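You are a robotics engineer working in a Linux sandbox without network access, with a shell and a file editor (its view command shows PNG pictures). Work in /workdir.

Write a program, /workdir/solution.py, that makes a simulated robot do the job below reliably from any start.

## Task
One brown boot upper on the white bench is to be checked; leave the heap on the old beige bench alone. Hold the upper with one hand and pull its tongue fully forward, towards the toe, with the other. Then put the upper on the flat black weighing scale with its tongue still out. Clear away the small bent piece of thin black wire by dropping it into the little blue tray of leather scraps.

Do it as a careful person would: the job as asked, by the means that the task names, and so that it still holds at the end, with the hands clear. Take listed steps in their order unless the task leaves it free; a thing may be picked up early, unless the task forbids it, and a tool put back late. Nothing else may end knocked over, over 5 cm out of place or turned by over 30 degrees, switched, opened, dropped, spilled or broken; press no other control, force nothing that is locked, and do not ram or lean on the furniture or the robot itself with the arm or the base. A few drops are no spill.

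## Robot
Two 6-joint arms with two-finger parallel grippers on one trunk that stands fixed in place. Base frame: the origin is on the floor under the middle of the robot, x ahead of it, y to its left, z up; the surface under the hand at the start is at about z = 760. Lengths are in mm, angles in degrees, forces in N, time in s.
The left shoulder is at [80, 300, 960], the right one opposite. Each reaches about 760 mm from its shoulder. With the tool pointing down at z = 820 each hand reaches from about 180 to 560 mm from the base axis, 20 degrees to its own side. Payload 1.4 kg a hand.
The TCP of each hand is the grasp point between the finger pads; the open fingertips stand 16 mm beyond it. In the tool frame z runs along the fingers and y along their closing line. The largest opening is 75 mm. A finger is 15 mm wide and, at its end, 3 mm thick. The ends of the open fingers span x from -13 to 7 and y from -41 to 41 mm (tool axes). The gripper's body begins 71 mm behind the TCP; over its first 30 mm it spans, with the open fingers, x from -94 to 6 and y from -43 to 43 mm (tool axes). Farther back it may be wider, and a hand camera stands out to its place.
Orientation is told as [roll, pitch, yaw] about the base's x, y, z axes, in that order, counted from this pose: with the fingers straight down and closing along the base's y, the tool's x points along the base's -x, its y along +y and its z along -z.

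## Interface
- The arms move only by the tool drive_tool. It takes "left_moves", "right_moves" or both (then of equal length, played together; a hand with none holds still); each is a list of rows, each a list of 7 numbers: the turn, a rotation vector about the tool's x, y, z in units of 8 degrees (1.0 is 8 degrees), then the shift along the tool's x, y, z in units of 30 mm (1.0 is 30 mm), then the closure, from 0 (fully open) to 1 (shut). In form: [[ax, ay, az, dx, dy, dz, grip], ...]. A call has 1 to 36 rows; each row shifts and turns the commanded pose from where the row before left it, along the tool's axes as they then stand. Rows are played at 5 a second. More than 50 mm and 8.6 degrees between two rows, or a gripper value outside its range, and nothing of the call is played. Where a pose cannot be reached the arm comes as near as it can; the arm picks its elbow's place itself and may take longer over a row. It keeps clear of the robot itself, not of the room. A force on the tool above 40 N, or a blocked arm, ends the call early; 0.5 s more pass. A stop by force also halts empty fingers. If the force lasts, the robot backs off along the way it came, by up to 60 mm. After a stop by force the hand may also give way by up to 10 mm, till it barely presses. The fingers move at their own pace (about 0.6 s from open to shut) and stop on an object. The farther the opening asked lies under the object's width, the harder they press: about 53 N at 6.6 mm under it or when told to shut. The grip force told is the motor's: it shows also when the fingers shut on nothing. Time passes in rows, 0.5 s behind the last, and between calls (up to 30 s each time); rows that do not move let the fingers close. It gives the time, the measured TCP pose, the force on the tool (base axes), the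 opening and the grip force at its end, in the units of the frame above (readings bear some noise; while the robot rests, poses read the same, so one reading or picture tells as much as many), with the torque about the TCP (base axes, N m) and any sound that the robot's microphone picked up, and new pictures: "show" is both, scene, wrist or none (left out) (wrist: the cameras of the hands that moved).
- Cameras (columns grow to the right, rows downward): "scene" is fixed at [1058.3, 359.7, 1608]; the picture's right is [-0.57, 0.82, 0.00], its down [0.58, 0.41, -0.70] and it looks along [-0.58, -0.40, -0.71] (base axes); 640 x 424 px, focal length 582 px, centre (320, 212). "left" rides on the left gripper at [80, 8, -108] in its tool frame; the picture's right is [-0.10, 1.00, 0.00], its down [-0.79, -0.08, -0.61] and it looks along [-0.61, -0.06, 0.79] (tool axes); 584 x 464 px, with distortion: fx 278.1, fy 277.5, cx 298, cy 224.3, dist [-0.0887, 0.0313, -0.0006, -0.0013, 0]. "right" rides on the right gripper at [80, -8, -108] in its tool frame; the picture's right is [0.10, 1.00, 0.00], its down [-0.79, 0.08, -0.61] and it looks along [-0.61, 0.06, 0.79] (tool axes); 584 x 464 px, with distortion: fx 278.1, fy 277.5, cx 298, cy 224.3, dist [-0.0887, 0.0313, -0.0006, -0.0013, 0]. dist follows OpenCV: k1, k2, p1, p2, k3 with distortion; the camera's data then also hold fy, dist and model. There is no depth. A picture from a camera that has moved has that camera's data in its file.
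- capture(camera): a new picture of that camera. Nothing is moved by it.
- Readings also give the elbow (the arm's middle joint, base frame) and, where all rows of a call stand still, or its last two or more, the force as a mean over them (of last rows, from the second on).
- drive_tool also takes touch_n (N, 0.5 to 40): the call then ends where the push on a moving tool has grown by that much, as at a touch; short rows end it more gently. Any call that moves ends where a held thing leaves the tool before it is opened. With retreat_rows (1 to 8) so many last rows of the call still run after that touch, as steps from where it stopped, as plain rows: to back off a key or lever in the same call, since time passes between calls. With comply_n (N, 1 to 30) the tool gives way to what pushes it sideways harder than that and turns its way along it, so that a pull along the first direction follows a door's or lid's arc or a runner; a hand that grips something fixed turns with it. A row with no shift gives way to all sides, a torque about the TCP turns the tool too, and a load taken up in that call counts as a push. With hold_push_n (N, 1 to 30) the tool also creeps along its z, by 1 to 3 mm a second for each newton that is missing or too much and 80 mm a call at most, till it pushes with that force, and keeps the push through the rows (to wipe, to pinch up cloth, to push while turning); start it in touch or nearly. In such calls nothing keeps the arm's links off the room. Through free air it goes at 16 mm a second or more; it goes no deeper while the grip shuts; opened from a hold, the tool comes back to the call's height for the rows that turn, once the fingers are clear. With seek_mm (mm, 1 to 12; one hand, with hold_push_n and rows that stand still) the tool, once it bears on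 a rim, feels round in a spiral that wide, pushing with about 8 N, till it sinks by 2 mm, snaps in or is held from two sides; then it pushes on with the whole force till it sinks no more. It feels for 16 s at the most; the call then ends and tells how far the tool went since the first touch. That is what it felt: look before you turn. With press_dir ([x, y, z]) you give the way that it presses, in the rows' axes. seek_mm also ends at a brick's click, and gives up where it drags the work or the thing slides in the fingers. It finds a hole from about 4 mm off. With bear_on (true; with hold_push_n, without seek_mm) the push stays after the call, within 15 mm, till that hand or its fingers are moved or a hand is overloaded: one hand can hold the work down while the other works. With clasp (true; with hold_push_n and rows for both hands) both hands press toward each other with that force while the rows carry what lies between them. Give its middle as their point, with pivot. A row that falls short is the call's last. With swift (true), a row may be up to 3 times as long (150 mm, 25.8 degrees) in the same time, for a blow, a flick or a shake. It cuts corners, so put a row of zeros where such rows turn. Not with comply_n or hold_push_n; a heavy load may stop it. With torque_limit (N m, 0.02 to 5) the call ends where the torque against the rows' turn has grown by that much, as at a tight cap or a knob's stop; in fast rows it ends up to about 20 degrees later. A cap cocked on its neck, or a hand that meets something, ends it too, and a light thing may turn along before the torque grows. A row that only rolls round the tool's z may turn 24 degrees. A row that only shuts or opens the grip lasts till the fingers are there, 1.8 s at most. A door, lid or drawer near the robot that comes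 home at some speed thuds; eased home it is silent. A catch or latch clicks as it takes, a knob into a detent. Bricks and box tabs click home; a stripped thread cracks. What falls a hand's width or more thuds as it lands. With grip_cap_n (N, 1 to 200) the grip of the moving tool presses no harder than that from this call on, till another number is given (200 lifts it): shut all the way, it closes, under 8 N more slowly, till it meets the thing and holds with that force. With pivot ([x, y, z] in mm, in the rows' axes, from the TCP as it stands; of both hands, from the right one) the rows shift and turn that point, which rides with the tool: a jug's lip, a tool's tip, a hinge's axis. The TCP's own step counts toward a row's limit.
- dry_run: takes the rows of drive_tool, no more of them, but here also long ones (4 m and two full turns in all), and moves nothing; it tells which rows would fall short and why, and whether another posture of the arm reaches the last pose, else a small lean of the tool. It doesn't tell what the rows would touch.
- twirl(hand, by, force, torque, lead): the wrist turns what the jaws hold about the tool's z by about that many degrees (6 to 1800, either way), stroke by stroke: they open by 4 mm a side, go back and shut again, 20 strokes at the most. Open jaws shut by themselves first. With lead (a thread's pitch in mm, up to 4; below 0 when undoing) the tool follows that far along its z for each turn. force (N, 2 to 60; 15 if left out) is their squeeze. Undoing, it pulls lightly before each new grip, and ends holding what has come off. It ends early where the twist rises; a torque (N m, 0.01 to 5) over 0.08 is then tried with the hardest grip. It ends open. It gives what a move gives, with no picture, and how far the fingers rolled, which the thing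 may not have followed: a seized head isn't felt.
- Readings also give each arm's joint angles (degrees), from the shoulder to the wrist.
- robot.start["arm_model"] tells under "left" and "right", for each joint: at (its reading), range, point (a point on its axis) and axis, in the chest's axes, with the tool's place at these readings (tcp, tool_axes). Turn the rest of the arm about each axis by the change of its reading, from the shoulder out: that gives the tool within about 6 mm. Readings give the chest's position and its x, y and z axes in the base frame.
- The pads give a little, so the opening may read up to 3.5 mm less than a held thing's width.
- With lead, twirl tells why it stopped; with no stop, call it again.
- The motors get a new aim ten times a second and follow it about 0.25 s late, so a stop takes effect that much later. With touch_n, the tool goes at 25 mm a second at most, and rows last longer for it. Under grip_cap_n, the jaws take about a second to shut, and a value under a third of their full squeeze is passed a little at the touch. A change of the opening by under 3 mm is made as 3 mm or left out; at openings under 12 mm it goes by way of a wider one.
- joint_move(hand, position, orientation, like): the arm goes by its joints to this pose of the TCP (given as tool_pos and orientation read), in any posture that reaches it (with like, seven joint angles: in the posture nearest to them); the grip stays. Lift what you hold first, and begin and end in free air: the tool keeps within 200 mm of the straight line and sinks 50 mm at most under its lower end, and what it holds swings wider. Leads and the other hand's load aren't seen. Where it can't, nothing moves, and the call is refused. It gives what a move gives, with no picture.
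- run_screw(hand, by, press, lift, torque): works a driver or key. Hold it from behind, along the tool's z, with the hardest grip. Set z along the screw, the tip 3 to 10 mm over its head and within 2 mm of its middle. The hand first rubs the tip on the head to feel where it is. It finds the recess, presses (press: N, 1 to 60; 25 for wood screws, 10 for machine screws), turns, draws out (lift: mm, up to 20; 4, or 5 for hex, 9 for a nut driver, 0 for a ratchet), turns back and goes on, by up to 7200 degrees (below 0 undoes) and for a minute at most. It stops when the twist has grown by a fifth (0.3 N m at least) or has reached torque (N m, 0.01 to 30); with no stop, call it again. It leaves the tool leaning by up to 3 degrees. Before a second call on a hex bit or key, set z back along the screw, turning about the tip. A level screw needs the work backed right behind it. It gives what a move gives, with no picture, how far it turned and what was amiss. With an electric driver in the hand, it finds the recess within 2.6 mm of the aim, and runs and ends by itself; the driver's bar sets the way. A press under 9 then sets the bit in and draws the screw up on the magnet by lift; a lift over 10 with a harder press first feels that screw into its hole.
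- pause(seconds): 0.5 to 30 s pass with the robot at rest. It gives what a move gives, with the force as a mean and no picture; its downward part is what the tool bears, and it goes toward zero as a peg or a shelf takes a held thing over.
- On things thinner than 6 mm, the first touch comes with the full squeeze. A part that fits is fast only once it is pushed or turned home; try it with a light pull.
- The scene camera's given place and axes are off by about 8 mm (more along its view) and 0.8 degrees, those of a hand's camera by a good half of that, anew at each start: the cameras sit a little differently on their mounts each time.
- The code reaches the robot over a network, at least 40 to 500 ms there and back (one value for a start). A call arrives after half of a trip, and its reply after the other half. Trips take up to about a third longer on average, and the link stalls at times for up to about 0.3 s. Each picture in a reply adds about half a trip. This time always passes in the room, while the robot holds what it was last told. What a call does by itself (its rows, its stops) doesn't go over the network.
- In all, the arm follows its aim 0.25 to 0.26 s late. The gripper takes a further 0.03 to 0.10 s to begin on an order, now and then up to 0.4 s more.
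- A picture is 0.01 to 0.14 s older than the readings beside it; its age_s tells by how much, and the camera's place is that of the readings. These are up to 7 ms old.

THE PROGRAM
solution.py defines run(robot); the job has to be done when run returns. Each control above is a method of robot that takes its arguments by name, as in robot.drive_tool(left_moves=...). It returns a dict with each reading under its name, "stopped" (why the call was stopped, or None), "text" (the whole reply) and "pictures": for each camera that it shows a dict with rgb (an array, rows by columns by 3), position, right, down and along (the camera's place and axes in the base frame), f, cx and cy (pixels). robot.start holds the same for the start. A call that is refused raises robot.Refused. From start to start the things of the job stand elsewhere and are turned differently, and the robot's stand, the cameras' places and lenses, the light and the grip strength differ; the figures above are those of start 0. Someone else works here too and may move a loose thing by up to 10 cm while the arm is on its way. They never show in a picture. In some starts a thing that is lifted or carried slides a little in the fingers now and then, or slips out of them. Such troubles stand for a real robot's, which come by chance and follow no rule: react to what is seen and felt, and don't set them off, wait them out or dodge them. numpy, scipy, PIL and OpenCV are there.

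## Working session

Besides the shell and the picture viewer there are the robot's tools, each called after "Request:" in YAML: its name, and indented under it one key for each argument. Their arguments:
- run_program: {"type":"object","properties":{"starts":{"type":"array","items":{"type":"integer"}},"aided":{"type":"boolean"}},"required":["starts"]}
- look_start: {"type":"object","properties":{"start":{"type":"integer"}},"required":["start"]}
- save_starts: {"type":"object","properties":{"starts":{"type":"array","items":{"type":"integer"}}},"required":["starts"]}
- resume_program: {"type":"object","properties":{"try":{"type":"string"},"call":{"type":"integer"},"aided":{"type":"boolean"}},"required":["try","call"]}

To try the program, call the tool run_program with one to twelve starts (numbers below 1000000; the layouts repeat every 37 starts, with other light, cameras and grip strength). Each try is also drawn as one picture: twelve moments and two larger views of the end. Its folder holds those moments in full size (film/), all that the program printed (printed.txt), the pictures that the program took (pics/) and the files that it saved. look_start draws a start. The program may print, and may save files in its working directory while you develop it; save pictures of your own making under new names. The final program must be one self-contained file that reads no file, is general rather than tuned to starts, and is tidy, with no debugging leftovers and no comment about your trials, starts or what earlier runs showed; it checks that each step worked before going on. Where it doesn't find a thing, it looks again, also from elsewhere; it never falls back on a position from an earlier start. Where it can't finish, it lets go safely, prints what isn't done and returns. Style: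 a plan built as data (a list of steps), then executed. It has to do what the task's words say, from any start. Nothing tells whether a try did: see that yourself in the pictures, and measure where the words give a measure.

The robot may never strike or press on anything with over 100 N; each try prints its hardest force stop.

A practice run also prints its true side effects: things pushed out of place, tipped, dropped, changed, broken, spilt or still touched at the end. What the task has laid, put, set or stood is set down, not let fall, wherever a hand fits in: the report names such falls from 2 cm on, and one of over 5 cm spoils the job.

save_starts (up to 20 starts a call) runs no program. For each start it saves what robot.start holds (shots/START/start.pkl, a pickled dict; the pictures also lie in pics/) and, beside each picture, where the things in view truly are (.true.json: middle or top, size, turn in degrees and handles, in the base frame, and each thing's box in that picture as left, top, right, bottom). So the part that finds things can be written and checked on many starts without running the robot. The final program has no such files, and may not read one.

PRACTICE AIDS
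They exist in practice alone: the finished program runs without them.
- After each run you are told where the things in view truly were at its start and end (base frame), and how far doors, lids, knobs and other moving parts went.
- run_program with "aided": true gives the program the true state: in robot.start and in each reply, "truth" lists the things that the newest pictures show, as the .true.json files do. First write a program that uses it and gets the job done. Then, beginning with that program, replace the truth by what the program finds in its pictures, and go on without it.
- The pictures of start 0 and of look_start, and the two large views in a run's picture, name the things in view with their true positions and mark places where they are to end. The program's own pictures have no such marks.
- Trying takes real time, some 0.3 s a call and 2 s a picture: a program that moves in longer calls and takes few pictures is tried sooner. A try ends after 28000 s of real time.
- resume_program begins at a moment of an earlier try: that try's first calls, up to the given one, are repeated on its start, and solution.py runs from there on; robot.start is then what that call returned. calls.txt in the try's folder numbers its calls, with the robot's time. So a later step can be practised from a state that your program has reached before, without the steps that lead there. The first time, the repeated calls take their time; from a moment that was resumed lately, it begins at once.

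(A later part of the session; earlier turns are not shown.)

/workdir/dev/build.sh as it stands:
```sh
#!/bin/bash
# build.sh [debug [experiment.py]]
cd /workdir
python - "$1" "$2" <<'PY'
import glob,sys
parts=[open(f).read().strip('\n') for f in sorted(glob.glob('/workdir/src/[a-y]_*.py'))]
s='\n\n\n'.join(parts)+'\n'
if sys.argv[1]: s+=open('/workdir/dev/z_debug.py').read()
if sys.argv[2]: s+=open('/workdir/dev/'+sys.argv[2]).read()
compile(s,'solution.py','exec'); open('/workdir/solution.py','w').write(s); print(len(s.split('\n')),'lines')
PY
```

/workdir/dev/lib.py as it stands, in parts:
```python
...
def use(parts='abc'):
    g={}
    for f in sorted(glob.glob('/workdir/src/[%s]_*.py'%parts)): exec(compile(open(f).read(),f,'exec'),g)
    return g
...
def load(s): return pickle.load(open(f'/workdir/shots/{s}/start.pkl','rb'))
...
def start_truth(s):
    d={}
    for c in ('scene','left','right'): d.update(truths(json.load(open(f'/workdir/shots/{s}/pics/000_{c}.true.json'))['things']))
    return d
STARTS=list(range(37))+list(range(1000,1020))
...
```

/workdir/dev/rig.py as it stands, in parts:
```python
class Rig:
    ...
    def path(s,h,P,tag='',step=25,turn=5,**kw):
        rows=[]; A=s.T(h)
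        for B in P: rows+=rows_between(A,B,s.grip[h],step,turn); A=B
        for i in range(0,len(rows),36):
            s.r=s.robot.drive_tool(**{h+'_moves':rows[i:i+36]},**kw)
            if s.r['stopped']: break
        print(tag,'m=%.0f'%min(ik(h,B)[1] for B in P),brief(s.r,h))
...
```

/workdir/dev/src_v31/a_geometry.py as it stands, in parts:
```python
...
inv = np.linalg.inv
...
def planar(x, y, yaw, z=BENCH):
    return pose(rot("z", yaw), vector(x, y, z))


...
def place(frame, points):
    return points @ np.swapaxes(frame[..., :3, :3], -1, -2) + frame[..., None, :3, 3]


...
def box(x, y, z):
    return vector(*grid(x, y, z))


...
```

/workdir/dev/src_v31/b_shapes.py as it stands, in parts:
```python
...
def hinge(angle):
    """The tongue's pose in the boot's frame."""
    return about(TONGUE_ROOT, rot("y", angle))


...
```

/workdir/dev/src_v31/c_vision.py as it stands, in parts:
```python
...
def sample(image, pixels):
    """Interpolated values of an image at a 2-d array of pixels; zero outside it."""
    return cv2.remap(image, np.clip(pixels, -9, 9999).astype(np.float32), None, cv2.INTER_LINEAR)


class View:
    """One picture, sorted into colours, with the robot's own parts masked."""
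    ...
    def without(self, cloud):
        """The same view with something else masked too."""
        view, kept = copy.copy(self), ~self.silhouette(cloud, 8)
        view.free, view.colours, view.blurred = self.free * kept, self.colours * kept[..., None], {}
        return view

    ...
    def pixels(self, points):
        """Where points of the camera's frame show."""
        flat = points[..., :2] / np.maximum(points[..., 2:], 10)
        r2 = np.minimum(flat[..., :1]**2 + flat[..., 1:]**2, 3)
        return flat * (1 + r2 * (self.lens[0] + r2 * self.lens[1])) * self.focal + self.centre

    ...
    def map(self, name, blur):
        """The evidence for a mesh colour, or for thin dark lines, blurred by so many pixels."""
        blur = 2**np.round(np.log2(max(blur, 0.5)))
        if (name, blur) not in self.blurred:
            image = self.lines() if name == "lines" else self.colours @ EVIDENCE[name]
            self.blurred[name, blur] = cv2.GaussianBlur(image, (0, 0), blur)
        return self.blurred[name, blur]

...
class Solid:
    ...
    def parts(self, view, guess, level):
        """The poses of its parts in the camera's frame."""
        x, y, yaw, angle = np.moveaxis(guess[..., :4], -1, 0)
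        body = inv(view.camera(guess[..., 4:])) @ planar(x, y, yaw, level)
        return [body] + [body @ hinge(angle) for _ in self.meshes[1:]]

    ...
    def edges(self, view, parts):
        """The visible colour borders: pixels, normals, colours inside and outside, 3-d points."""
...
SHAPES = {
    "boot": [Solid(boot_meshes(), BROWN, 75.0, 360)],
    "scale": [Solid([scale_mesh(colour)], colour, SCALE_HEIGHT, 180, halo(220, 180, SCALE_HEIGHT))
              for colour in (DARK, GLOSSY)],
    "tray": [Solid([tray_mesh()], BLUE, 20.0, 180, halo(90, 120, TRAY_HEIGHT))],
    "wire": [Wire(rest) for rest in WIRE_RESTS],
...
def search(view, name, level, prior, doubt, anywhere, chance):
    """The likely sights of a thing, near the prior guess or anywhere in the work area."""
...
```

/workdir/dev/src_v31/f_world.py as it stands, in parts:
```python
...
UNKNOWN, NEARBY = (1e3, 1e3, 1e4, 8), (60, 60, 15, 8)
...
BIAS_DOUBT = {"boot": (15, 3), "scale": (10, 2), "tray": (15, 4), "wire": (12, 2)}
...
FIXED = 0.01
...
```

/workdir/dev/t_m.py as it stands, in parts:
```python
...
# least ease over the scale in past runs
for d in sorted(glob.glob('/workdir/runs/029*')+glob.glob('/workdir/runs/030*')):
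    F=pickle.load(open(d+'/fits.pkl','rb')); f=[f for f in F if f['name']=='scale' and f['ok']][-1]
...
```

View /workdir/runs/033_start267/film.png

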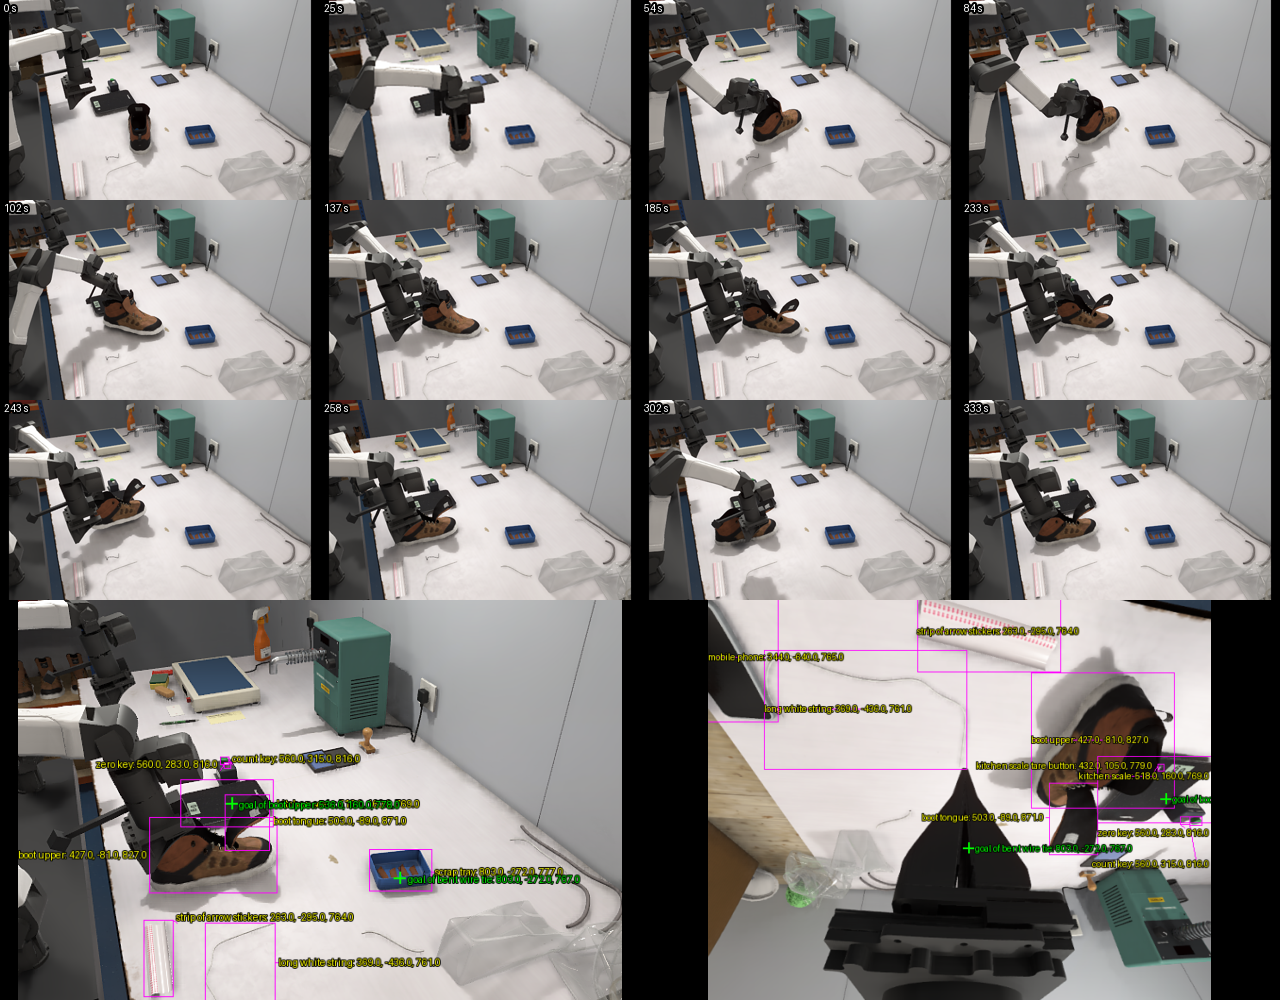

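```bash
cd /workdir; cat dev/z_debug.py; cat dev/sm.py dev/fs.py; cd runs/033_start267; ls pics/*_scene.png | tr '\n' ' '; grep capture calls.txt | tr '\n' ';'
```

```text
# ---- development logging ----
import time as _time, json as _json, pickle as _pickle, traceback as _tb
np.set_printoptions(precision=0, suppress=True, linewidth=200)
_L = open("log.txt", "w"); _N = [0, 0]; _T = {}; _R = [None]; _FITS = []
def _log(*a):
    print(*a, file=_L, flush=True)
def _r(v, k=0):
    return "[" + " ".join(f"{x:.{k}f}" for x in np.ravel(v)) + "]"
class _Spy:
    def __init__(s, robot):
        s.r = robot; s.start = robot.start; s.Refused = robot.Refused; s.note(robot.start)
        if len(s.start.get("pictures") or {}) < 3:
            z = [[0] * 7] * 4; r = dict(robot.drive_tool(left_moves=z, right_moves=z))
            r["pictures"] = {c: s.capture(c)["pictures"][c] for c in CAMERAS}; s.start = r
    def note(s, r):
        for t in r.get("truth") or []:
            if t.get("centre", [0, 0])[1] > -480: _T[t["name"]] = t
    def capture(s, camera):
        r = s.r.capture(camera=camera); s.note(r); _N[0] += 1; _N[1] += 1; return r
    def __getattr__(s, name):
        def call(**kw):
            r = getattr(s.r, name)(**kw); _N[0] += 1
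            hs = [h for h in SIDE if h + "_moves" in kw or kw.get("hand") == h]
            opt = {k: v for k, v in kw.items() if not k.endswith("_moves") and k != "press_dir"}
            _log(f"   c{_N[0]} t{r['time']:.0f} n{len(kw.get(hs[0]+'_moves', []))}", *[f"{h[0]}{_r(r[h+'_tool_pos'])}{_r(r[h+'_orientation'])} F{_r(r[h+'_wrist_force'])} w{r[h+'_width']:.1f} m{ease(h, read_tool(r, h)):.0f}" for h in hs], opt or "", r["stopped"] or "", r.get("sound") or "")
            return r
        return call
def _truth(name):
    if name == "boot" and "boot upper" in _T:
        b = _T["boot upper"]; return f"T{_r([*b['centre'][:2], b['yaw'], _T.get('boot tongue', {}).get('now', -1)])} z{b['foot_top_z'][0]-760:.0f} tilt{b['tilt']}"
    k = {"scale": "kitchen scale", "tray": "scrap tray", "wire": "bent wire tie"}.get(name)
    return f"T{_r([*_T[k]['centre'], _T[k]['yaw']])}" if k in _T else ""
def _draw(view, s, level, text):
    im = (255 * np.clip(view.rgb / 1.15, 0, 1)**.75).astype(np.uint8).copy()
    if s.thing is not None:
        if hasattr(s.thing, "points"): P = s.thing.track(view, s.guess[None], level)[0][::2]; col = (255, 0, 0)
        else: P = s.thing.edges(view, s.thing.parts(view, s.guess, level))[0]; col = (0, 255, 0)
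        for p in P.round().astype(int): cv2.circle(im, tuple(p.tolist()), 0, col, -1)
    cv2.putText(im, text, (4, 16), 0, .55, (255, 0, 255), 2); return im
_fit = World.fit; _search = search; _last = []
def search(*a):
    s = _search(*a); _last.extend(s); return s
def _fit2(self, name, view, lv, prior, doubt):
    t0 = _time.time(); _last.clear(); got = _fit(self, name, view, lv, prior, doubt); k = len(_FITS); s = got or max(_last, key=lambda s: s.quality)
    _FITS.append(dict(name=name, cam=view.name, pic=_N[1], prior=prior.copy(), doubt=doubt, level=lv, guess=s.guess.copy(), q=s.quality, frame=view.frame, given=view.given, pivot=view.pivot, white=view.white, ok=got is not None,
                      readings={a: b for a, b in self.arms.readings.items() if a not in ("pictures", "arm_model", "truth")}, truth=dict(_T)))
    _log(f"  f{k} {name}/{view.name} q{s.quality:.2f}{'' if got else ' NO'} {_r(s.guess[:4])} b{_r(s.guess[6:9], 1)}", f"h{lv-760-(s.guess[6]-prior[6]):.0f}" if view.name == "scene" and doubt[7] > 1 else "", _truth(name), _r((inv(view.given) @ view.frame)[:3, 3]) if view.name in SIDE and len(self.votes[view.name]) < 3 else "")
    cv2.imwrite(f"fit_{k:03d}.jpg", _draw(view, s, lv, f"f{k} {name} {s.quality:.2f}")[..., ::-1])
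    return got
World.fit = _fit2
def _wrap(cls, name):
    f = getattr(cls, name)
    def g(self, *a, **k):
        _log(f"{name}", *[(_r([x[0, 3], x[1, 3], yaw_of(x)]) if getattr(x, "shape", 0) == (4, 4) else _r([x[-1, 0, 3], x[-1, 1, 3], yaw_of(x[-1]), x[:, 2, 3].max() - 760]) if getattr(x, "ndim", 0) == 3 else f"{x.hand} {_r(x.tool[:3,3])} z{_r(x.tool[:3,2],2)}" if isinstance(x, Grip) else x if isinstance(x, str) else _r(x) if getattr(x, "shape", 0) == (3,) else "") for x in a])
        try: return f(self, *a, **k)
        except Setback as e:
            if not getattr(e, "told", 0): _log("!! Setback", e); e.told = 1
            raise
    setattr(cls, name, g); return g
for _n in ("take_upper", "carry_upper", "let_go", "tow_upper", "recover", "shut_on"): _wrap(Job, _n)
PLAN = [[s._replace(action=_wrap(Job, s.action.__name__)) for s in steps] for steps in PLAN]
_run = run
def run(robot):
    try: _run(_Spy(robot))
    except Exception: _log(_tb.format_exc()); raise
    finally: _pickle.dump(_FITS, open("fits.pkl", "wb"))
# sm.py RUN : one summary per start from the debug logs
import sys,glob,re,json,os
for d in sorted(glob.glob(f'/workdir/runs/{sys.argv[1]}_*'),key=lambda d:int(d.split('start')[1])):
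    L=open(d+'/log.txt').read().split('\n')
    steps=[l.split()[0] for l in L if re.match(r'(tow_upper|take_upper|present_tongue|pull_tongue|weigh_upper|pick_wire|drop_wire|recover)',l)]
    t=[l for l in L if l.startswith('   c')]
    print(os.path.basename(d),t[-1].split()[1],' '.join(s.split('_')[0] for s in steps),'|',open(d+'/printed.txt').read().strip().replace('\n',' ')[:600])
    for l in t:
        if re.search(r'stopped|thud|click|crack|left the',l): print('     ',l[:220])
# fs.py RUN f1,f2,... [cols] : sheet of fit overlays
import sys,cv2,numpy as np
from lib import sheet
ims=[]
for part in sys.argv[1:]:
    if ':' not in part: continue
    run,ks=part.split(':')
    import glob; d=glob.glob(f'/workdir/runs/{run}' if '_' in run else f'/workdir/runs/{run}_*')[0]
    ims+=[cv2.imread(f'{d}/fit_{int(k):03d}.jpg')[...,::-1] for k in ks.split(',')]
sheet(ims,3 if len(ims)>4 else 2)
pics/000_scene.png pics/001_scene.png pics/008_scene.png pics/009_scene.png pics/015_scene.png pics/023_scene.png pics/025_scene.png pics/027_scene.png pics/029_scene.png pics/031_scene.png pics/033_scene.png pics/040_scene.png pics/046_scene.png pics/054_scene.png pics/056_scene.png pics/058_scene.png pics/061_scene.png pics/063_scene.png pics/065_scene.png pics/067_scene.png pics/073_scene.png pics/079_scene.png pics/085_scene.png pics/093_scene.png pics/122_scene.png pics/123_scene.png pics/125_scene.png pics/127_scene.png pics/135_scene.png pics/140_scene.png pics/149_scene.png pics/150_scene.png pics/152_scene.png pics/154_scene.png pics/157_scene.png pics/159_scene.png pics/161_scene.png pics/163_scene.png pics/168_scene.png pics/173_scene.png pics/198_scene.png pics/216_scene.png 1 1.2 s capture;6 14.6 s capture;7 17.2 s capture;11 27.4 s capture;12 28.4 s capture;14 32.0 s capture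;17 36.5 s capture;19 39.8 s capture;21 42.0 s capture;23 44.0 s capture;25 48.0 s capture;27 51.8 s capture;29 53.6 s capture;35 64.5 s capture;39 73.0 s capture;40 74.0 s capture;42 76.5 s capture;45 80.8 s capture;47 83.8 s capture;49 86.1 s capture;51 88.0 s capture;54 92.1 s capture;56 95.3 s capture;58 98.5 s capture;60 101.7 s capture;65 109.1 s capture;70 119.2 s capture;74 126.6 s capture;75 127.6 s capture;77 130.2 s capture;80 133.7 s capture;82 137.1 s capture;86 143.7 s capture;88 147.3 s capture;91 151.0 s capture;103 175.3 s capture;107 183.9 s capture;108 184.8 s capture;110 192.2 s capture;112 194.3 s capture;119 207.1 s capture;123 216.7 s capture;124 217.7 s capture;126 220.4 s capture;131 225.6 s capture;133 229.0 s capture;134 230.1 s capture;136 233.2 s capture;138 235.3 s capture;141 239.9 s capture;143 243.0 s capture;145 245.3 s capture;147 248.1 s capture;152 257.6 s capture;157 268.0 s capture;161 273.7 s capture;163 277.4 s capture;165 280.4 s capture;173 292.1 s capture;180 301.8 s capture;183 307.1 s capture;186 310.5 s capture;189 313.2 s capture;197 327.9 s capture;198 332.4 s capture;
```

```bash
cd /workdir/runs/033_start267; python - <<'PY'
from PIL import Image, ImageDraw
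fs=['001','008','123','127','135','150']
W,H=600,450
S=Image.new('RGB',(W*3,H*2))
for k,f in enumerate(fs):
    i=Image.open(f'pics/{f}_scene.png').convert('RGB').crop((40,100,400,370)).resize((W,H),Image.BICUBIC)
    ImageDraw.Draw(i).text((4,4),f,fill=(255,0,255))
    S.paste(i,(W*(k%3),H*(k//3)))
S.save('/workdir/viz/a.png')
PY
cd /workdir; cp solution.py dev/solution_clean_v31.py; dev/build.sh debug
```

```text
1733 lines
```

View /workdir/viz/a.png

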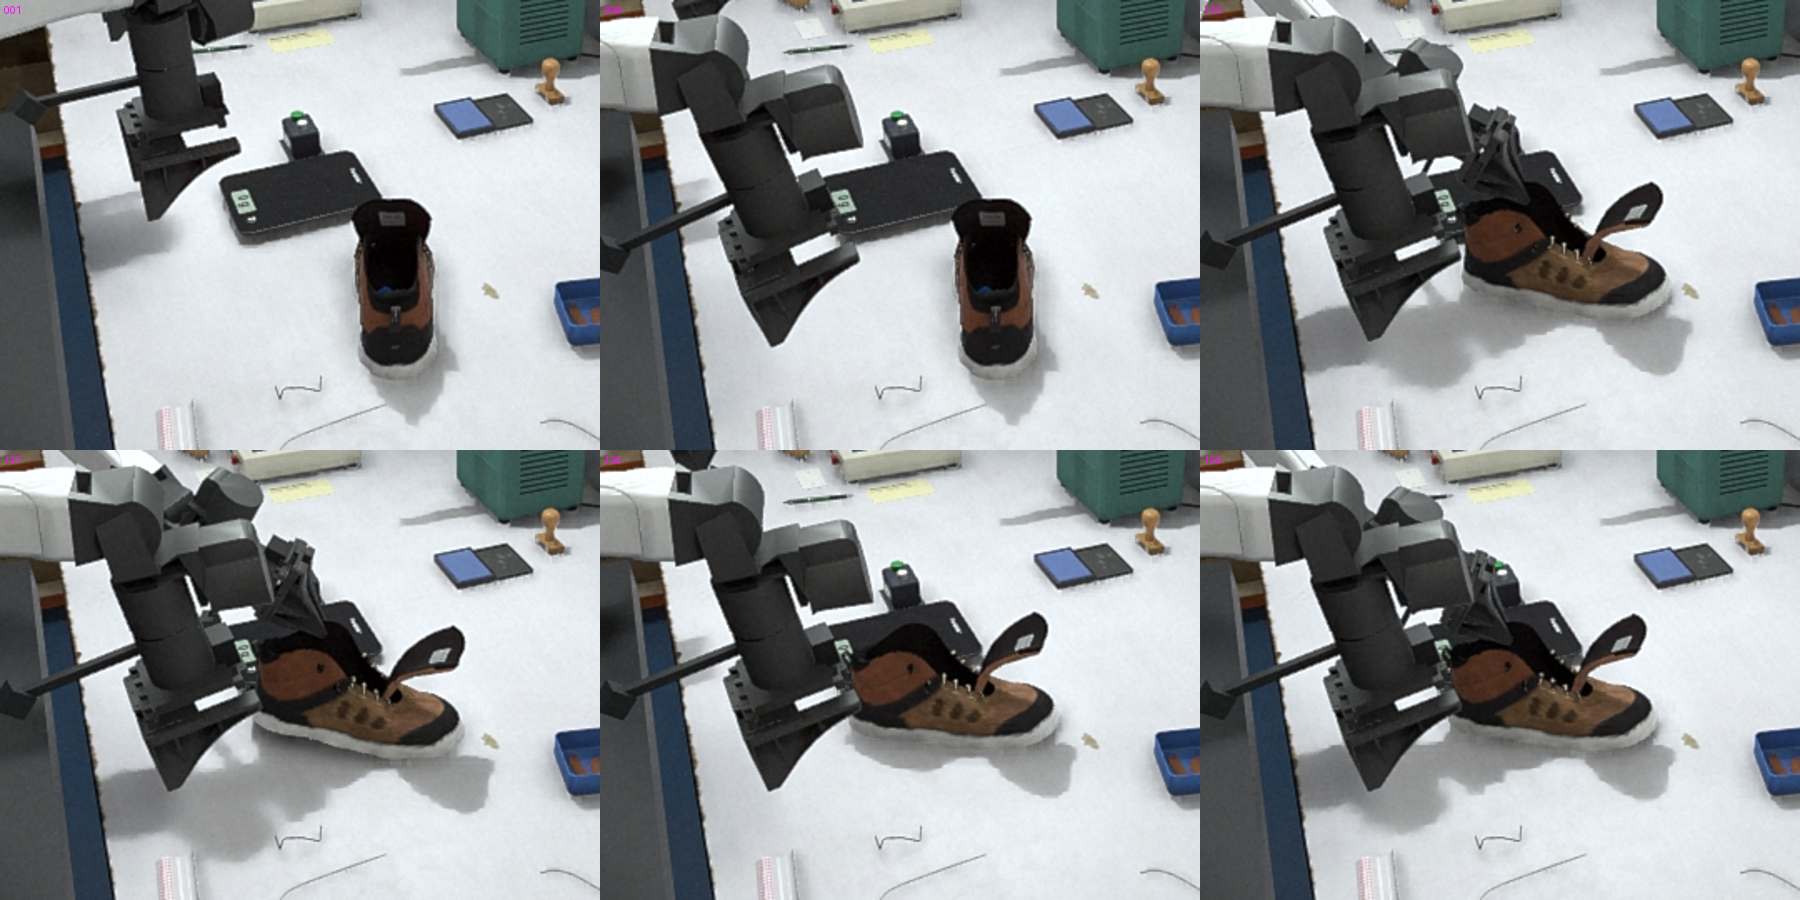

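Request:
run_program:
  starts: [267]
  aided: false

```text
start 267: the program ran to its end; ended at 240 s after 143 calls; force stops 0; side effects: none; picture: runs/034_start267/film.png
truly, at the start (base frame, mm): boot upper middle [568.0, -128.0, 827.0], turned 71.0 degrees; boot tongue middle [570.0, -126.0, 869.0], turned to -0.0 degrees (shut 0.0, open 75.0); kitchen scale pan top [536.0, 160.0, 778.0], turned -90.0 degrees; bent wire tie middle [409.0, -240.0, 774.0], turned 171.0 degrees; scrap tray middle [803.0, -272.0, 777.0], turned 76.0 degrees; strip of arrow stickers middle [263.0, -295.0, 764.0], its own corners [[248.0, -206.0, 760.0], [232.0, -380.0, 760.0], [275.0, -384.0, 771.0], [291.0, -210.0, 771.0]], 89% lying open; count key middle [560.0, 315.0, 816.0], slid to -0.0 (shut 0.0, open 6.0); zero key middle [560.0, 283.0, 816.0], slid to -0.0 (shut 0.0, open 6.0); kitchen scale tare button middle [432.0, 105.0, 779.0], slid to -0.0 (shut 0.0, open 2.0); kitchen scale middle [518.0, 160.0, 769.0], turned -90.0 degrees; long white string middle [369.0, -436.0, 761.0]
truly, at the end (base frame, mm): boot upper middle [469.0, -66.0, 827.0], turned -10.0 degrees; boot tongue middle [544.0, -81.0, 871.0], turned to 75.0 degrees (shut 0.0, open 75.0); kitchen scale pan top [536.0, 160.0, 778.0], turned -90.0 degrees; bent wire tie middle [821.0, -290.0, 777.0], turned 144.0 degrees; scrap tray middle [803.0, -272.0, 777.0], turned 76.0 degrees; strip of arrow stickers middle [263.0, -295.0, 764.0], its own corners [[248.0, -206.0, 760.0], [232.0, -380.0, 760.0], [275.0, -384.0, 771.0], [291.0, -210.0, 771.0]], 89% lying open; long white string middle [369.0, -436.0, 761.0]; count key middle [560.0, 315.0, 816.0], slid to -0.0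 (shut 0.0, open 6.0); zero key middle [560.0, 283.0, 816.0], slid to -0.0 (shut 0.0, open 6.0); kitchen scale tare button middle [432.0, 105.0, 779.0], slid to -0.0 (shut 0.0, open 2.0); kitchen scale middle [518.0, 160.0, 769.0], turned -90.0 degrees; mobile phone middle [344.0, -640.0, 765.0], turned -88.0 degrees
truly, parts that move: boot tongue turns from 0 (shut) to 75 (open) degrees: -0 at the start, -0 to 75 on the way, 75 at the end; count key slides from 0 (shut) to 6 (open) mm: -0 at the start, -0 to -0 on the way, -0 at the end; zero key slides from 0 (shut) to 6 (open) mm: -0 at the start, -0 to -0 on the way, -0 at the end; kitchen scale tare button slides from 0 (shut) to 2 (open) mm: -0 at the start, -0 to -0 on the way, -0 at the end
All steps are done and checked.
```

```bash
cd /workdir/runs/034_start267; grep -v '^   c' log.txt | grep -n -v 'boot/\(left\|right\)' | cut -c1-120
```

```text
1:survey
2:  f0 boot/scene q0.62 [576 -114 70 -1] b[2.4 0.0 -0.0]   
3:  f1 scale/scene q0.69 [527 181 -180 0] b[2.4 0.0 -0.0]   
4:  f2 tray/scene q0.57 [814 -249 -104 0] b[2.4 0.0 -0.0]   
5:  f3 wire/scene q0.98 [411 -229 170 0] b[2.4 0.0 -0.0]   
6:  f4 scale/scene q0.59 [524 178 -179 -0] b[2.4 0.0 -0.0]   
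7:  f5 tray/scene q0.55 [814 -249 -104 -0] b[2.4 0.0 -0.0]   
8:fetch_upper
9:take_upper right [-72 32 115] z[0.88 0.13 -0.46]
11:  f7 boot/scene q0.47 [571 -114 72 -1] b[2.4 0.0 -0.0]   
14:shut_on boot right
15:  f10 boot/scene q0.00 NO [551 -134 73 -6] b[2.4 0.0 -0.0] h-7  
16:carry_upper [540 -100 -40]
17:  f11 boot/scene q0.00 NO [539 -136 72 -6] b[2.4 0.0 -0.0] h9  
18:  f12 boot/scene q0.00 NO [549 -137 73 -6] b[2.4 0.0 -0.0] h30  
19:  f13 boot/scene q0.67 [580 -139 39 -6] b[2.4 -0.9 -3.3] h31  
20:  f14 boot/scene q0.64 [577 -129 17 -6] b[2.4 1.6 -2.8] h24  
21:  f15 boot/scene q0.65 [579 -119 17 -6] b[2.4 1.3 0.8] h34  
22:  f16 boot/scene q0.59 [576 -120 -10 -6] b[2.4 -0.9 -0.8] h38  
23:  f17 boot/scene q0.64 [556 -104 -40 -6] b[2.4 -4.1 -3.1] h36  
24:  f18 boot/scene q0.61 [546 -96 -37 -6] b[2.4 -1.9 -1.3] h33  
25:  f19 boot/scene q0.65 [540 -98 -38 -6] b[2.4 -0.0 -1.0] h20  
26:let_go
27:  f20 boot/scene q0.68 [545 -94 -46 -3] b[2.4 0.0 -0.0]   
28:hold_upper
29:take_upper left [-72 32 115] z[0.84 0.13 -0.52]
31:  f22 boot/scene q0.72 [545 -95 -46 -0] b[2.4 0.0 -0.0]   
34:shut_on boot left
35:  f25 boot/scene q0.76 [553 -94 -45 -1] b[2.4 0.5 -0.9] h-1  
36:pull_tongue
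41:shut_on tongue right
43:  f31 boot/scene q0.75 [552 -97 -46 74] b[2.4 1.2 -0.5] h-1  
44:weigh_upper
45:  f32 scale/scene q0.23 NO [520 160 -179 -0] b[2.4 0.0 -0.0]   
46:  f33 scale/scene q0.60 [444 -89 11 -0] b[2.4 0.0 -0.0]   
47:  f34 tray/scene q0.56 [812 -270 -104 -0] b[2.4 0.0 -0.0]   
48:  f35 wire/scene q0.98 [409 -251 170 -0] b[2.4 0.0 -0.0]   
49:carry_upper [461 -85 -9]
50:  f36 boot/scene q0.72 [537 -116 -48 74] b[2.4 -0.9 -1.6] h26  
51:  f37 boot/scene q0.63 [542 -101 -48 74] b[2.4 0.1 -1.9] h37  
52:  f38 boot/scene q0.60 [526 -96 -38 74] b[2.4 -0.5 0.2] h49  
53:  f39 boot/scene q0.56 [509 -94 -24 74] b[2.4 0.5 -2.0] h51  
54:  f40 boot/scene q0.60 [486 -89 -16 74] b[2.4 -0.0 -0.9] h47  
55:  f41 boot/scene q0.51 [458 -78 -9 74] b[2.4 -1.1 -0.5] h43  
56:  f42 boot/scene q0.63 [464 -92 -8 74] b[2.4 1.1 0.4] h21  
57:release_upper
58:let_go
59:  f43 boot/scene q0.58 [465 -95 -10 74] b[2.4 0.0 -0.0]   
60:pick_wire
61:  f44 wire/right q0.99 [410 -250 168 -0] b[-6.2 0.5 -1.0]   
62:  f45 wire/right q0.98 [406 -245 169 -0] b[-6.7 1.0 -0.9]   
63:  f46 wire/right q0.98 [404 -243 169 -0] b[-5.6 1.9 -0.7]   
64:  f47 wire/right q0.70 [408 -243 169 -0] b[0.5 2.0 -0.2]   
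65:shut_on wire right
66:drop_wire
67:  f48 tray/scene q0.55 [812 -270 -104 -0] b[2.4 0.0 -0.0]   
68:  f49 tray/right q0.76 [813 -271 -110 -0] b[-2.7 -1.1 0.2]   
69:  f50 tray/right q0.76 [807 -270 -108 -0] b[-1.8 -2.3 1.1]   
70:  f51 tray/right q0.78 [806 -268 -108 -0] b[-2.8 -2.6 1.0]   
71:  f52 wire/scene q0.56 NO [668 -424 131 0] b[2.4 0.0 -0.0]   
72:  f53 wire/right q0.48 NO [296 -255 82 0] b[-10.3 -0.7 -1.8]   
```

```bash
cd /workdir/dev; python fs.py 034_start267:1,4,32,33; cat t_b.py; cat lib.py | head -40
```

```text
# on-bench wire looks and first tray looks, refitted
from t_w import *
import multiprocessing as mp
def pics(d): return [x for x in sorted(glob.glob(d+'/pics/*.png'),key=lambda x:int(os.path.basename(x).split('_')[0])) if not os.path.basename(x).startswith('000')]
def bench(d):
    F=pickle.load(open(d+'/fits.pkl','rb')); P=pics(d); out=[]
    for k,f in enumerate(F):
        if f['name']=='wire' and f['cam']=='right' and f['doubt'][6]==1:
            s=W().fit('wire',view(P[f['pic']-1],f),760.,f['prior'],np.r_[f['doubt'][:6],0.3,0.3,0.3,0.01])
            out.append(f"{d[-12:]} f{k} old q{f['q']:.2f} {(f['guess']-f['prior'])[[0,1,2,6,7,8]]} new "+(f"q{s.quality:.2f} {(s.guess-f['prior'])[[0,1,2,6,7,8]]}" if s else 'none'))
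    return out
if __name__=='__main__':
    for o in map(bench,sorted(glob.glob('/workdir/runs/02[6-8]*'))):
        for l in o: print(l)
import sys,json,pickle,time,glob,os
def use(parts='abc'):
    g={}
    for f in sorted(glob.glob('/workdir/src/[%s]_*.py'%parts)): exec(compile(open(f).read(),f,'exec'),g)
    return g
import numpy as np, cv2
np.set_printoptions(precision=1,suppress=True,linewidth=170)
def load(s): return pickle.load(open(f'/workdir/shots/{s}/start.pkl','rb'))
NAMES={'boot upper':'boot','kitchen scale':'scale','scrap tray':'tray','bent wire tie':'wire'}
def truths(ts):
    d={}
    for t in ts:
        if t['name']=='boot upper' and t['centre'][1]<-450: continue
        if t['name'] in NAMES: d[NAMES[t['name']]]=np.array([*t['centre'][:2],t['yaw']+(90 if t['name']=='kitchen scale' else 0)])
        if t['name']=='kitchen scale pan': d['scale']=np.array([t['top'][0]-18,t['top'][1],0.])
        if t['name']=='boot tongue' and t['centre'][1]>-450: d['ang']=t['now']
    return d
def start_truth(s):
    d={}
    for c in ('scene','left','right'): d.update(truths(json.load(open(f'/workdir/shots/{s}/pics/000_{c}.true.json'))['things']))
    return d
STARTS=list(range(37))+list(range(1000,1020))
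def sheet(ims,cols,path='/workdir/viz/a.png'):
    h=max(i.shape[0] for i in ims); w=max(i.shape[1] for i in ims); rows=-(-len(ims)//cols)
    S=np.zeros((h*rows,w*cols,3),np.uint8)
    for k,i in enumerate(ims): S[h*(k//cols):h*(k//cols)+i.shape[0],w*(k%cols):w*(k%cols)+i.shape[1]]=i
    cv2.imwrite(path,S[...,::-1])
def draw(view,sights,level=760.,text='',mask=True):
    im=(255*np.clip(view.rgb/1.15,0,1)**.75).astype(np.uint8).copy()
    if mask: im[view.free<.5]=(im[view.free<.5]*.7+[60,0,0]).astype(np.uint8)
    for s in sights:
        if s is None or s.thing is None: continue
        if hasattr(s.thing,'points'): P=s.thing.track(view,s.guess[None],level)[0][::2]; col=(255,0,0)
        else: P=s.thing.edges(view,s.thing.parts(view,s.guess,level))[0]; col=(0,255,0)
        for p in P.round().astype(int): cv2.circle(im,tuple(p.tolist()),0,col,-1)
    cv2.putText(im,text,(4,16),0,.55,(255,0,255),2); return im
def replay(G,run,k):
    "the view of fit k of a debug run"
    d=glob.glob(f'/workdir/runs/{run}*')[0]; f=pickle.load(open(d+'/fits.pkl','rb'))[k]
    p=sorted(glob.glob(d+'/pics/*.png')); p=[x for x in p if not os.path.basename(x).startswith('000')][f['pic']-1]
```

View /workdir/viz/a.png

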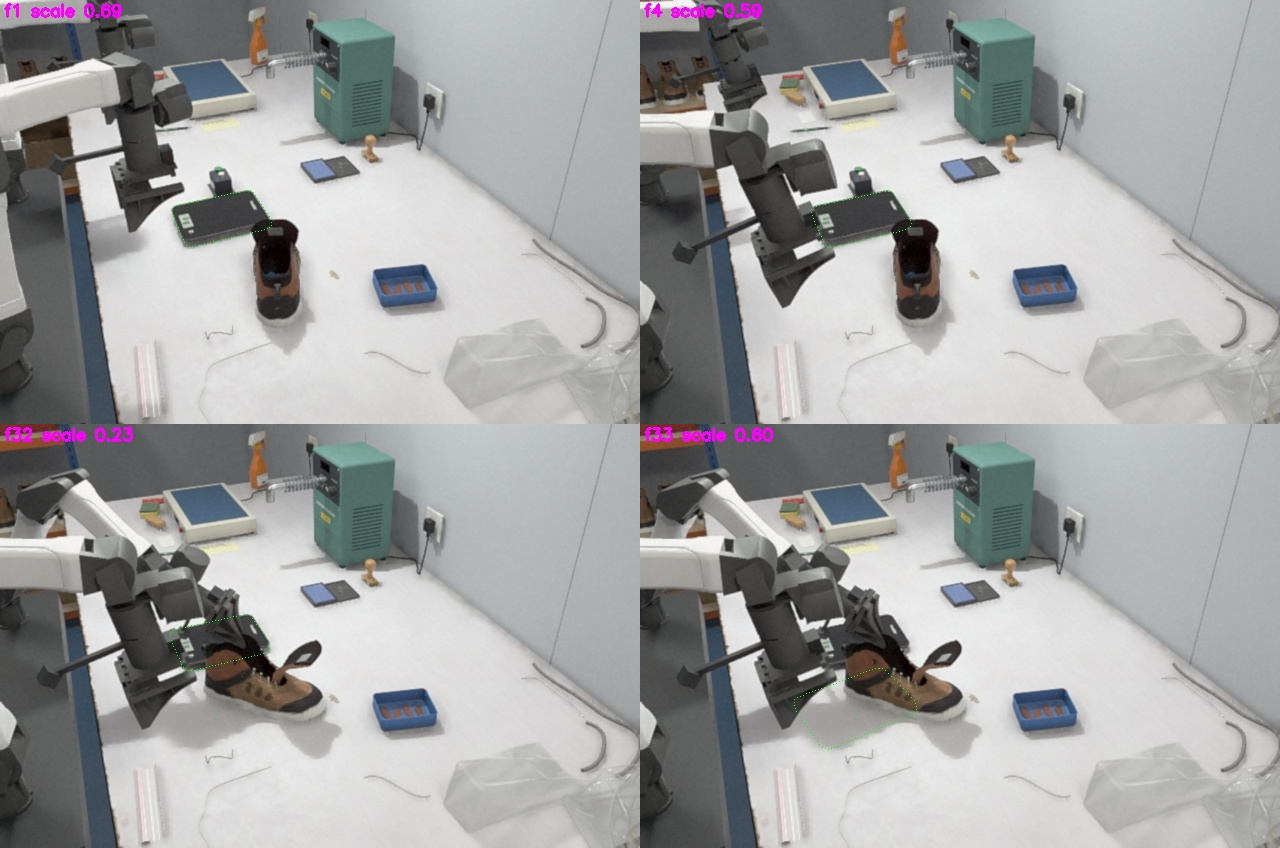

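```bash
cd /workdir/dev; cat t_w.py | head -30; sed -n 40,50p lib.py; nproc; ls -d ../runs/0{29,30,31}* | wc -l; ls ../shots | tr '\n' ' '
```

```text
# wire fits before each touch-down, against the height that the touch told
from lib import *
import re
from scipy.spatial.transform import Rotation
G=use('abcdef'); globals().update({k:v for k,v in G.items() if not k.startswith('__')})
def cases():
    out=[]
    for d in sorted(glob.glob('/workdir/runs/02[2-9]*')+glob.glob('/workdir/runs/03*')):
        if not os.path.exists(d+'/log.txt'): continue
        L=open(d+'/log.txt').read().split('\n'); ks=None
        for l in L:
            if l.startswith('pick_wire'): ks=[]
            elif ks is not None and 'wire/right' in l: ks.append(int(re.search(r'f(\d+) ',l).group(1)))
            elif ks is not None and 'hold_push_n' in l:
                m=re.search(r' r\[(.*?)\]\[(.*?)\]',l); last=(np.array(m.group(1).split(),float),np.array(m.group(2).split(),float)); ks2=list(ks)
                nxt=L[L.index(l)+1]
                if 'hold_push_n' not in nxt: out.append((os.path.basename(d),ks2,last)); ks=None
            elif l.startswith('!!'): ks=None
    return out
if os.path.exists('/tmp/wv.pkl') and len(sys.argv)<2: D=pickle.load(open('/tmp/wv.pkl','rb'))
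else:
    D=[]
    for run,ks,last in cases():
        d='/workdir/runs/'+run; F=pickle.load(open(d+'/fits.pkl','rb'))
        P=[x for x in sorted(glob.glob(d+'/pics/*.png'),key=lambda x:int(os.path.basename(x).split('_')[0])) if not os.path.basename(x).startswith('000')]
        D.append((run,[(P[F[k]['pic']-1],F[k]) for k in ks],last))
    pickle.dump(D,open('/tmp/wv.pkl','wb'))
def view(p,f):
    pic=json.load(open(p[:-4]+'.json')); pic['rgb']=cv2.imread(p)[...,::-1]
    return View(pic,f['cam'],f['readings'],f.get('white'),(np.linalg.inv(f['given'])@f['frame'])[:3,3])
    p=sorted(glob.glob(d+'/pics/*.png')); p=[x for x in p if not os.path.basename(x).startswith('000')][f['pic']-1]
    pic=json.load(open(p[:-4]+'.json')); pic['rgb']=cv2.imread(p)[...,::-1]
    return G['View'](pic,f['cam'],f['readings'],f.get('white'),(np.linalg.inv(f['given'])@f['frame'])[:3,3]),f
2
32
0 1 10 1000 1001 1002 1003 1004 1005 1006 1007 1008 1009 1010 1011 1012 1013 1014 1015 1016 1017 1018 1019 11 12 13 14 15 16 17 18 19 2 20 21 22 23 24 25 26 27 28 29 3 30 31 32 33 34 35 36 4 5 6 7 8 9 
```

```bash
cd /workdir/dev; cat > t_s.py <<'EOF'
# scale: true and false sights of the anywhere search
from lib import *
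import multiprocessing as mp
G=use('abcdef'); globals().update({k:v for k,v in G.items() if not k.startswith('__')})
def pics(d): return [x for x in sorted(glob.glob(d+'/pics/*.png'),key=lambda x:int(os.path.basename(x).split('_')[0])) if not os.path.basename(x).startswith('000')]
def fview(p,f):
    pic=json.load(open(p[:-4]+'.json')); pic['rgb']=cv2.imread(p)[...,::-1]
    return View(pic,f['cam'],f['readings'],f.get('white'),(np.linalg.inv(f['given'])@f['frame'])[:3,3])
def cloud(g,level=760.):
    body,tongue=(m.quads[::7,0] for m in SHAPES['boot'][0].meshes); B=planar(*g[:3],level)
    return np.r_[place(B,body),place(B@hinge(g[3]),tongue),place(B,body*[1.05,1.1,0])]
def cases():
    out=[]
    for s in STARTS:
        for c in ('scene','left','right'): out.append(('shot',s,c,0))
    for d in sorted(glob.glob('/workdir/runs/029*')+glob.glob('/workdir/runs/03*')):
        if not os.path.exists(d+'/fits.pkl'): continue
        F=pickle.load(open(d+'/fits.pkl','rb'))
        ks=[k for k,f in enumerate(F) if f['name']=='scale']
        ks=list({F[k]['pic']:k for k in ks}.values())
        kb=[k for k,f in enumerate(F) if f['name']=='boot' and f['cam']=='scene' and f['ok']]
        for k in ks: out+= [('run',d,k,0),('run',d,k,1)]
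        for k in kb[2::5]: out.append(('run',d,k,1))
    return out
def get(case):
    kind,a,b,hide=case
    if kind=='shot':
        st=load(a); T=start_truth(a); v=View(st['pictures'][b],b,st); bias=np.zeros(6)
        v=v.without(cloud([*T['boot'],0]))
    else:
        F=pickle.load(open(a+'/fits.pkl','rb')); f=F[b]; v=fview(pics(a)[f['pic']-1],f); T=start_truth(int(a.split('start')[1])%37)
        bs=[g for g in F[:b+1] if g['name']=='boot' and g['ok']]
        bias=f['prior'][4:].copy()
        if bs: v=v.without(cloud(bs[-1]['guess'],bs[-1]['level'])-bias[:3])
    if hide: v=v.without(place(planar(*T['scale']),box((-125,125),(-105,105),(0,20))))
    return v,bias,T['scale']
def stats(v,s):
    px=s.thing.edges(v,s.thing.parts(v,s.guess,760.))[0]
    if len(px)<5: return 0,0,0
    vis=(sample(v.free,px[None])>.99).mean()
    P=v.pixels(place(s.thing.parts(v,s.guess,760.)[0],box(np.linspace(-65,95,12),np.linspace(-70,70,10),(18,))))[None]
    fr=sample(v.free,P)>.99
    lv=sample(v.rgb.mean(2),P)[fr]
    return vis,(np.median(lv) if len(lv) else -1),fr.mean()
def job(case):
    v,bias,T=get(case); ch=np.random.default_rng(1)
    hl=(FIXED,FIXED) if v.name=='scene' else BIAS_DOUBT['scale']
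    S=search(v,'scale',760.,np.r_[600,0,0,0,bias],np.array([*UNKNOWN,FIXED,FIXED,hl[0],hl[1],hl[1],FIXED]),True,ch)[1:]
    return [dict(case=case,cam=v.name,col=s.thing.colour,q=s.quality,guess=s.guess,err=np.hypot(*(s.guess[:2]-T[:2])),st=stats(v,s)) for s in S]
if __name__=='__main__':
    C=cases(); print(len(C),flush=True)
    with mp.Pool(2) as p: R=[r for o in p.map(job,C,4) for r in o]
    pickle.dump(R,open(sys.argv[1],'wb'))
EOF
export OMP_NUM_THREADS=1 OPENBLAS_NUM_THREADS=1; time python t_s.py /tmp/s1.pkl
```

```text
564
real	8m21.003s
user	11m58.981s
sys	4m6.024s
```

```bash
cd /workdir/dev; cat > t_s2.py <<'EOF'
import pickle,sys,numpy as np,collections
R=pickle.load(open(sys.argv[1],'rb'))
def nm(r): c=r['case']; return f"{str(c[1])[-12:]}/{c[2]}/{c[3]}"
print('FALSE with q>0.42')
for r in sorted([r for r in R if r['err']>60 and r['q']>.42],key=lambda r:-r['q'])[:30]: print(f" {nm(r):24s} {r['cam']:5s} col{r['col']} q{r['q']:.2f} vis{r['st'][0]:.2f} level{r['st'][1]:.2f} top{r['st'][2]:.2f}",r['guess'][:3].round())
by=collections.defaultdict(list)
for r in R:
    if not r['case'][3] and r['err']<60: by[r['case']].append(r)
for cam in ('scene','left','right'):
    B=[max(v,key=lambda r:r['q']) for v in by.values() if v[0]['cam']==cam]; B=[r for r in B if r['q']>.55]
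    n=len({r['case'] for r in R if r['cam']==cam and not r['case'][3]})
    if B: print(cam,len(B),'of',n,'q',np.percentile([r['q'] for r in B],[0,5,25,50,95]).round(2),'vis',np.percentile([r['st'][0] for r in B],[0,5,10,25,50]).round(2),'level',np.percentile([r['st'][1] for r in B],[0,50,75,90,95,100]).round(2))
print('TRUE, palest')
B=[max(v,key=lambda r:r['q']) for v in by.values()]
for r in sorted([r for r in B if r['q']>.55],key=lambda r:-r['st'][1])[:12]: print(f" {nm(r):24s} {r['cam']:5s} col{r['col']} q{r['q']:.2f} vis{r['st'][0]:.2f} level{r['st'][1]:.2f} err{r['err']:.0f}")
EOF
python t_s2.py /tmp/s1.pkl
```

```text
FALSE with q>0.42
 034_start267/31/1        scene col4 q0.61 vis0.38 level0.61 top0.46 [ 445.  -89. -169.]
 034_start267/13/1        scene col4 q0.60 vis0.42 level0.52 top0.03 [ 510. -165.  146.]
 29/left/0                left  col1 q0.59 vis0.79 level0.25 top0.50 [508. 151.  94.]
 034_start267/33/0        scene col4 q0.59 vis0.38 level0.61 top0.47 [ 444.  -89. -169.]
 034_start267/33/1        scene col4 q0.59 vis0.38 level0.61 top0.47 [ 444.  -89. -169.]
 20/right/0               right col1 q0.59 vis0.61 level0.19 top0.58 [615. 228.  -7.]
 031_start206/19/1        scene col4 q0.58 vis0.38 level-1.00 top0.00 [391. -25.  81.]
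 031_start209/1/1         scene col4 q0.57 vis0.27 level0.52 top0.53 [205. 159. -78.]
 031_start237/15/1        scene col4 q0.57 vis0.51 level0.43 top0.16 [ 459.   93. -173.]
 029_start217/35/1        scene col4 q0.56 vis0.50 level0.45 top0.74 [272. 164.   6.]
 030_start192/317/1       scene col4 q0.55 vis0.63 level0.55 top0.80 [ 448. -177. -148.]
 030_start192/285/1       scene col4 q0.55 vis0.78 level0.56 top0.96 [ 423. -179.  -54.]
 1003/right/0             right col4 q0.53 vis0.21 level0.50 top0.03 [592.  44.   6.]
 030_start192/282/0       scene col4 q0.53 vis0.66 level0.54 top0.64 [ 460. -175.   28.]
 030_start192/225/1       scene col4 q0.53 vis0.70 level0.55 top0.88 [ 423. -169. -154.]
 030_start192/227/1       scene col4 q0.53 vis0.72 level0.56 top0.94 [ 415. -177. -148.]
 029_start202/1/1         scene col1 q0.52 vis0.18 level0.39 top0.25 [552. 284.  91.]
 029_start202/5/1         scene col1 q0.52 vis0.18 level0.38 top0.25 [553. 284.  91.]
 029_start202/12/1        scene col1 q0.52 vis0.18 level0.39 top0.25 [553. 277.  91.]
 030_start192/282/1       scene col4 q0.52 vis0.66 level0.55 top0.81 [ 460. -174. -152.]
 030_start201/35/1        scene col4 q0.52 vis0.63 level0.66 top0.50 [ 329. -239.    1.]
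 030_start192/346/1       scene col4 q0.52 vis0.59 level0.54 top0.70 [ 455. -166. -155.]
 030_start192/349/1       scene col4 q0.52 vis0.61 level0.54 top0.58 [ 447. -172.   31.]
 2/right/0                right col4 q0.52 vis0.30 level0.40 top0.02 [560.  20.  56.]
 030_start198/27/1        scene col4 q0.52 vis0.75 level0.60 top0.91 [ 415. -366. -179.]
 034_start267/40/1        scene col4 q0.52 vis0.45 level0.47 top0.35 [422. -85.  11.]
 030_start192/378/1       scene col4 q0.51 vis0.58 level0.54 top0.69 [ 462. -164. -156.]
 030_start201/38/1        scene col4 q0.51 vis0.57 level0.68 top0.59 [ 324. -264.    6.]
 029_start190/32/1        scene col4 q0.50 vis0.18 level0.54 top0.03 [ 470.  226. -115.]
 030_start192/379/1       scene col4 q0.50 vis0.58 level0.54 top0.69 [ 462. -164. -156.]
scene 150 of 162 q [0.56 0.61 0.66 0.72 0.82] vis [0.32 0.59 0.63 0.79 0.92] level [0.16 0.19 0.21 0.29 0.44 0.64]
left 56 of 58 q [0.61 0.67 0.72 0.78 0.82] vis [0.46 0.53 0.6  0.66 0.78] level [0.19 0.24 0.25 0.26 0.27 0.33]
right 42 of 58 q [0.56 0.56 0.62 0.66 0.81] vis [0.34 0.44 0.48 0.59 0.64] level [0.16 0.19 0.2  0.21 0.21 0.56]
TRUE, palest
 031_start206/1/0         scene col4 q0.69 vis0.91 level0.64 err4
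 031_start206/37/0        scene col4 q0.73 vis1.00 level0.64 err6
 031_start206/4/0         scene col4 q0.69 vis0.90 level0.62 err4
 21/right/0               right col4 q0.61 vis0.34 level0.56 err42
 24/scene/0               scene col4 q0.74 vis1.00 level0.49 err10
 25/scene/0               scene col1 q0.66 vis1.00 level0.48 err31
 031_start207/4/0         scene col4 q0.67 vis0.88 level0.45 err31
 031_start211/1/0         scene col4 q0.76 vis0.96 level0.44 err12
 031_start211/24/0        scene col4 q0.77 vis1.00 level0.44 err7
 031_start211/4/0         scene col4 q0.76 vis0.96 level0.43 err13
 27/scene/0               scene col4 q0.72 vis1.00 level0.35 err22
 36/left/0                left  col1 q0.82 vis0.86 level0.33 err9
```

```bash
cd /workdir/dev; cat > t_s3.py <<'EOF'
import pickle,sys,numpy as np,collections
R=pickle.load(open(sys.argv[1],'rb'))
for least in (0,.6,.7,.8):
  Q=lambda r:r['q']*min(1,r['st'][0]/least) if least else r['q']
  F=sorted([Q(r) for r in R if r['err']>60])[::-1][:5]
  print('least',least,'false top',np.round(F,2))
  for thr in (.55,.6,.63):
    got=collections.defaultdict(set)
    for r in R:
        if r['case'][0]=='shot' and r['err']<60 and Q(r)>thr: got[r['case'][1]].add(r['cam'])
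    S={r['case'][1] for r in R if r['case'][0]=='shot'}
    print('   thr',thr,'scene',sum('scene' in got[s] for s in S),'left',sum('left' in got[s] for s in S),'none',[s for s in S if not got[s]],'of',len(S))
for cam in ('scene','left','right'):
    print(cam,'err',np.percentile([r['err'] for r in R if r['cam']==cam and r['case'][0]=='shot' and r['q']>.6],[50,75,90,100]).round())
EOF
python t_s3.py /tmp/s1.pkl
```

```text
least 0 false top [0.61 0.6  0.59 0.59 0.59]
   thr 0.55 scene 49 left 55 none [1006] of 57
   thr 0.6 scene 47 left 55 none [1006] of 57
   thr 0.63 scene 44 left 54 none [1006] of 57
least 0.6 false top [0.59 0.59 0.55 0.55 0.53]
   thr 0.55 scene 48 left 54 none [1006] of 57
   thr 0.6 scene 46 left 53 none [1006] of 57
   thr 0.63 scene 44 left 51 none [1006] of 57
least 0.7 false top [0.59 0.55 0.53 0.53 0.52]
   thr 0.55 scene 47 left 52 none [1006] of 57
   thr 0.6 scene 44 left 51 none [1, 1006] of 57
   thr 0.63 scene 42 left 47 none [1, 7, 1000, 1006] of 57
least 0.8 false top [0.59 0.54 0.48 0.48 0.47]
   thr 0.55 scene 45 left 49 none [1, 1000, 1006] of 57
   thr 0.6 scene 40 left 42 none [1, 7, 35, 1000, 1006, 1018] of 57
   thr 0.63 scene 38 left 39 none [1, 7, 35, 1000, 1006, 1018] of 57
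scene err [13. 19. 23. 37.]
left err [16. 23. 27. 37.]
right err [21. 34. 42. 51.]
```

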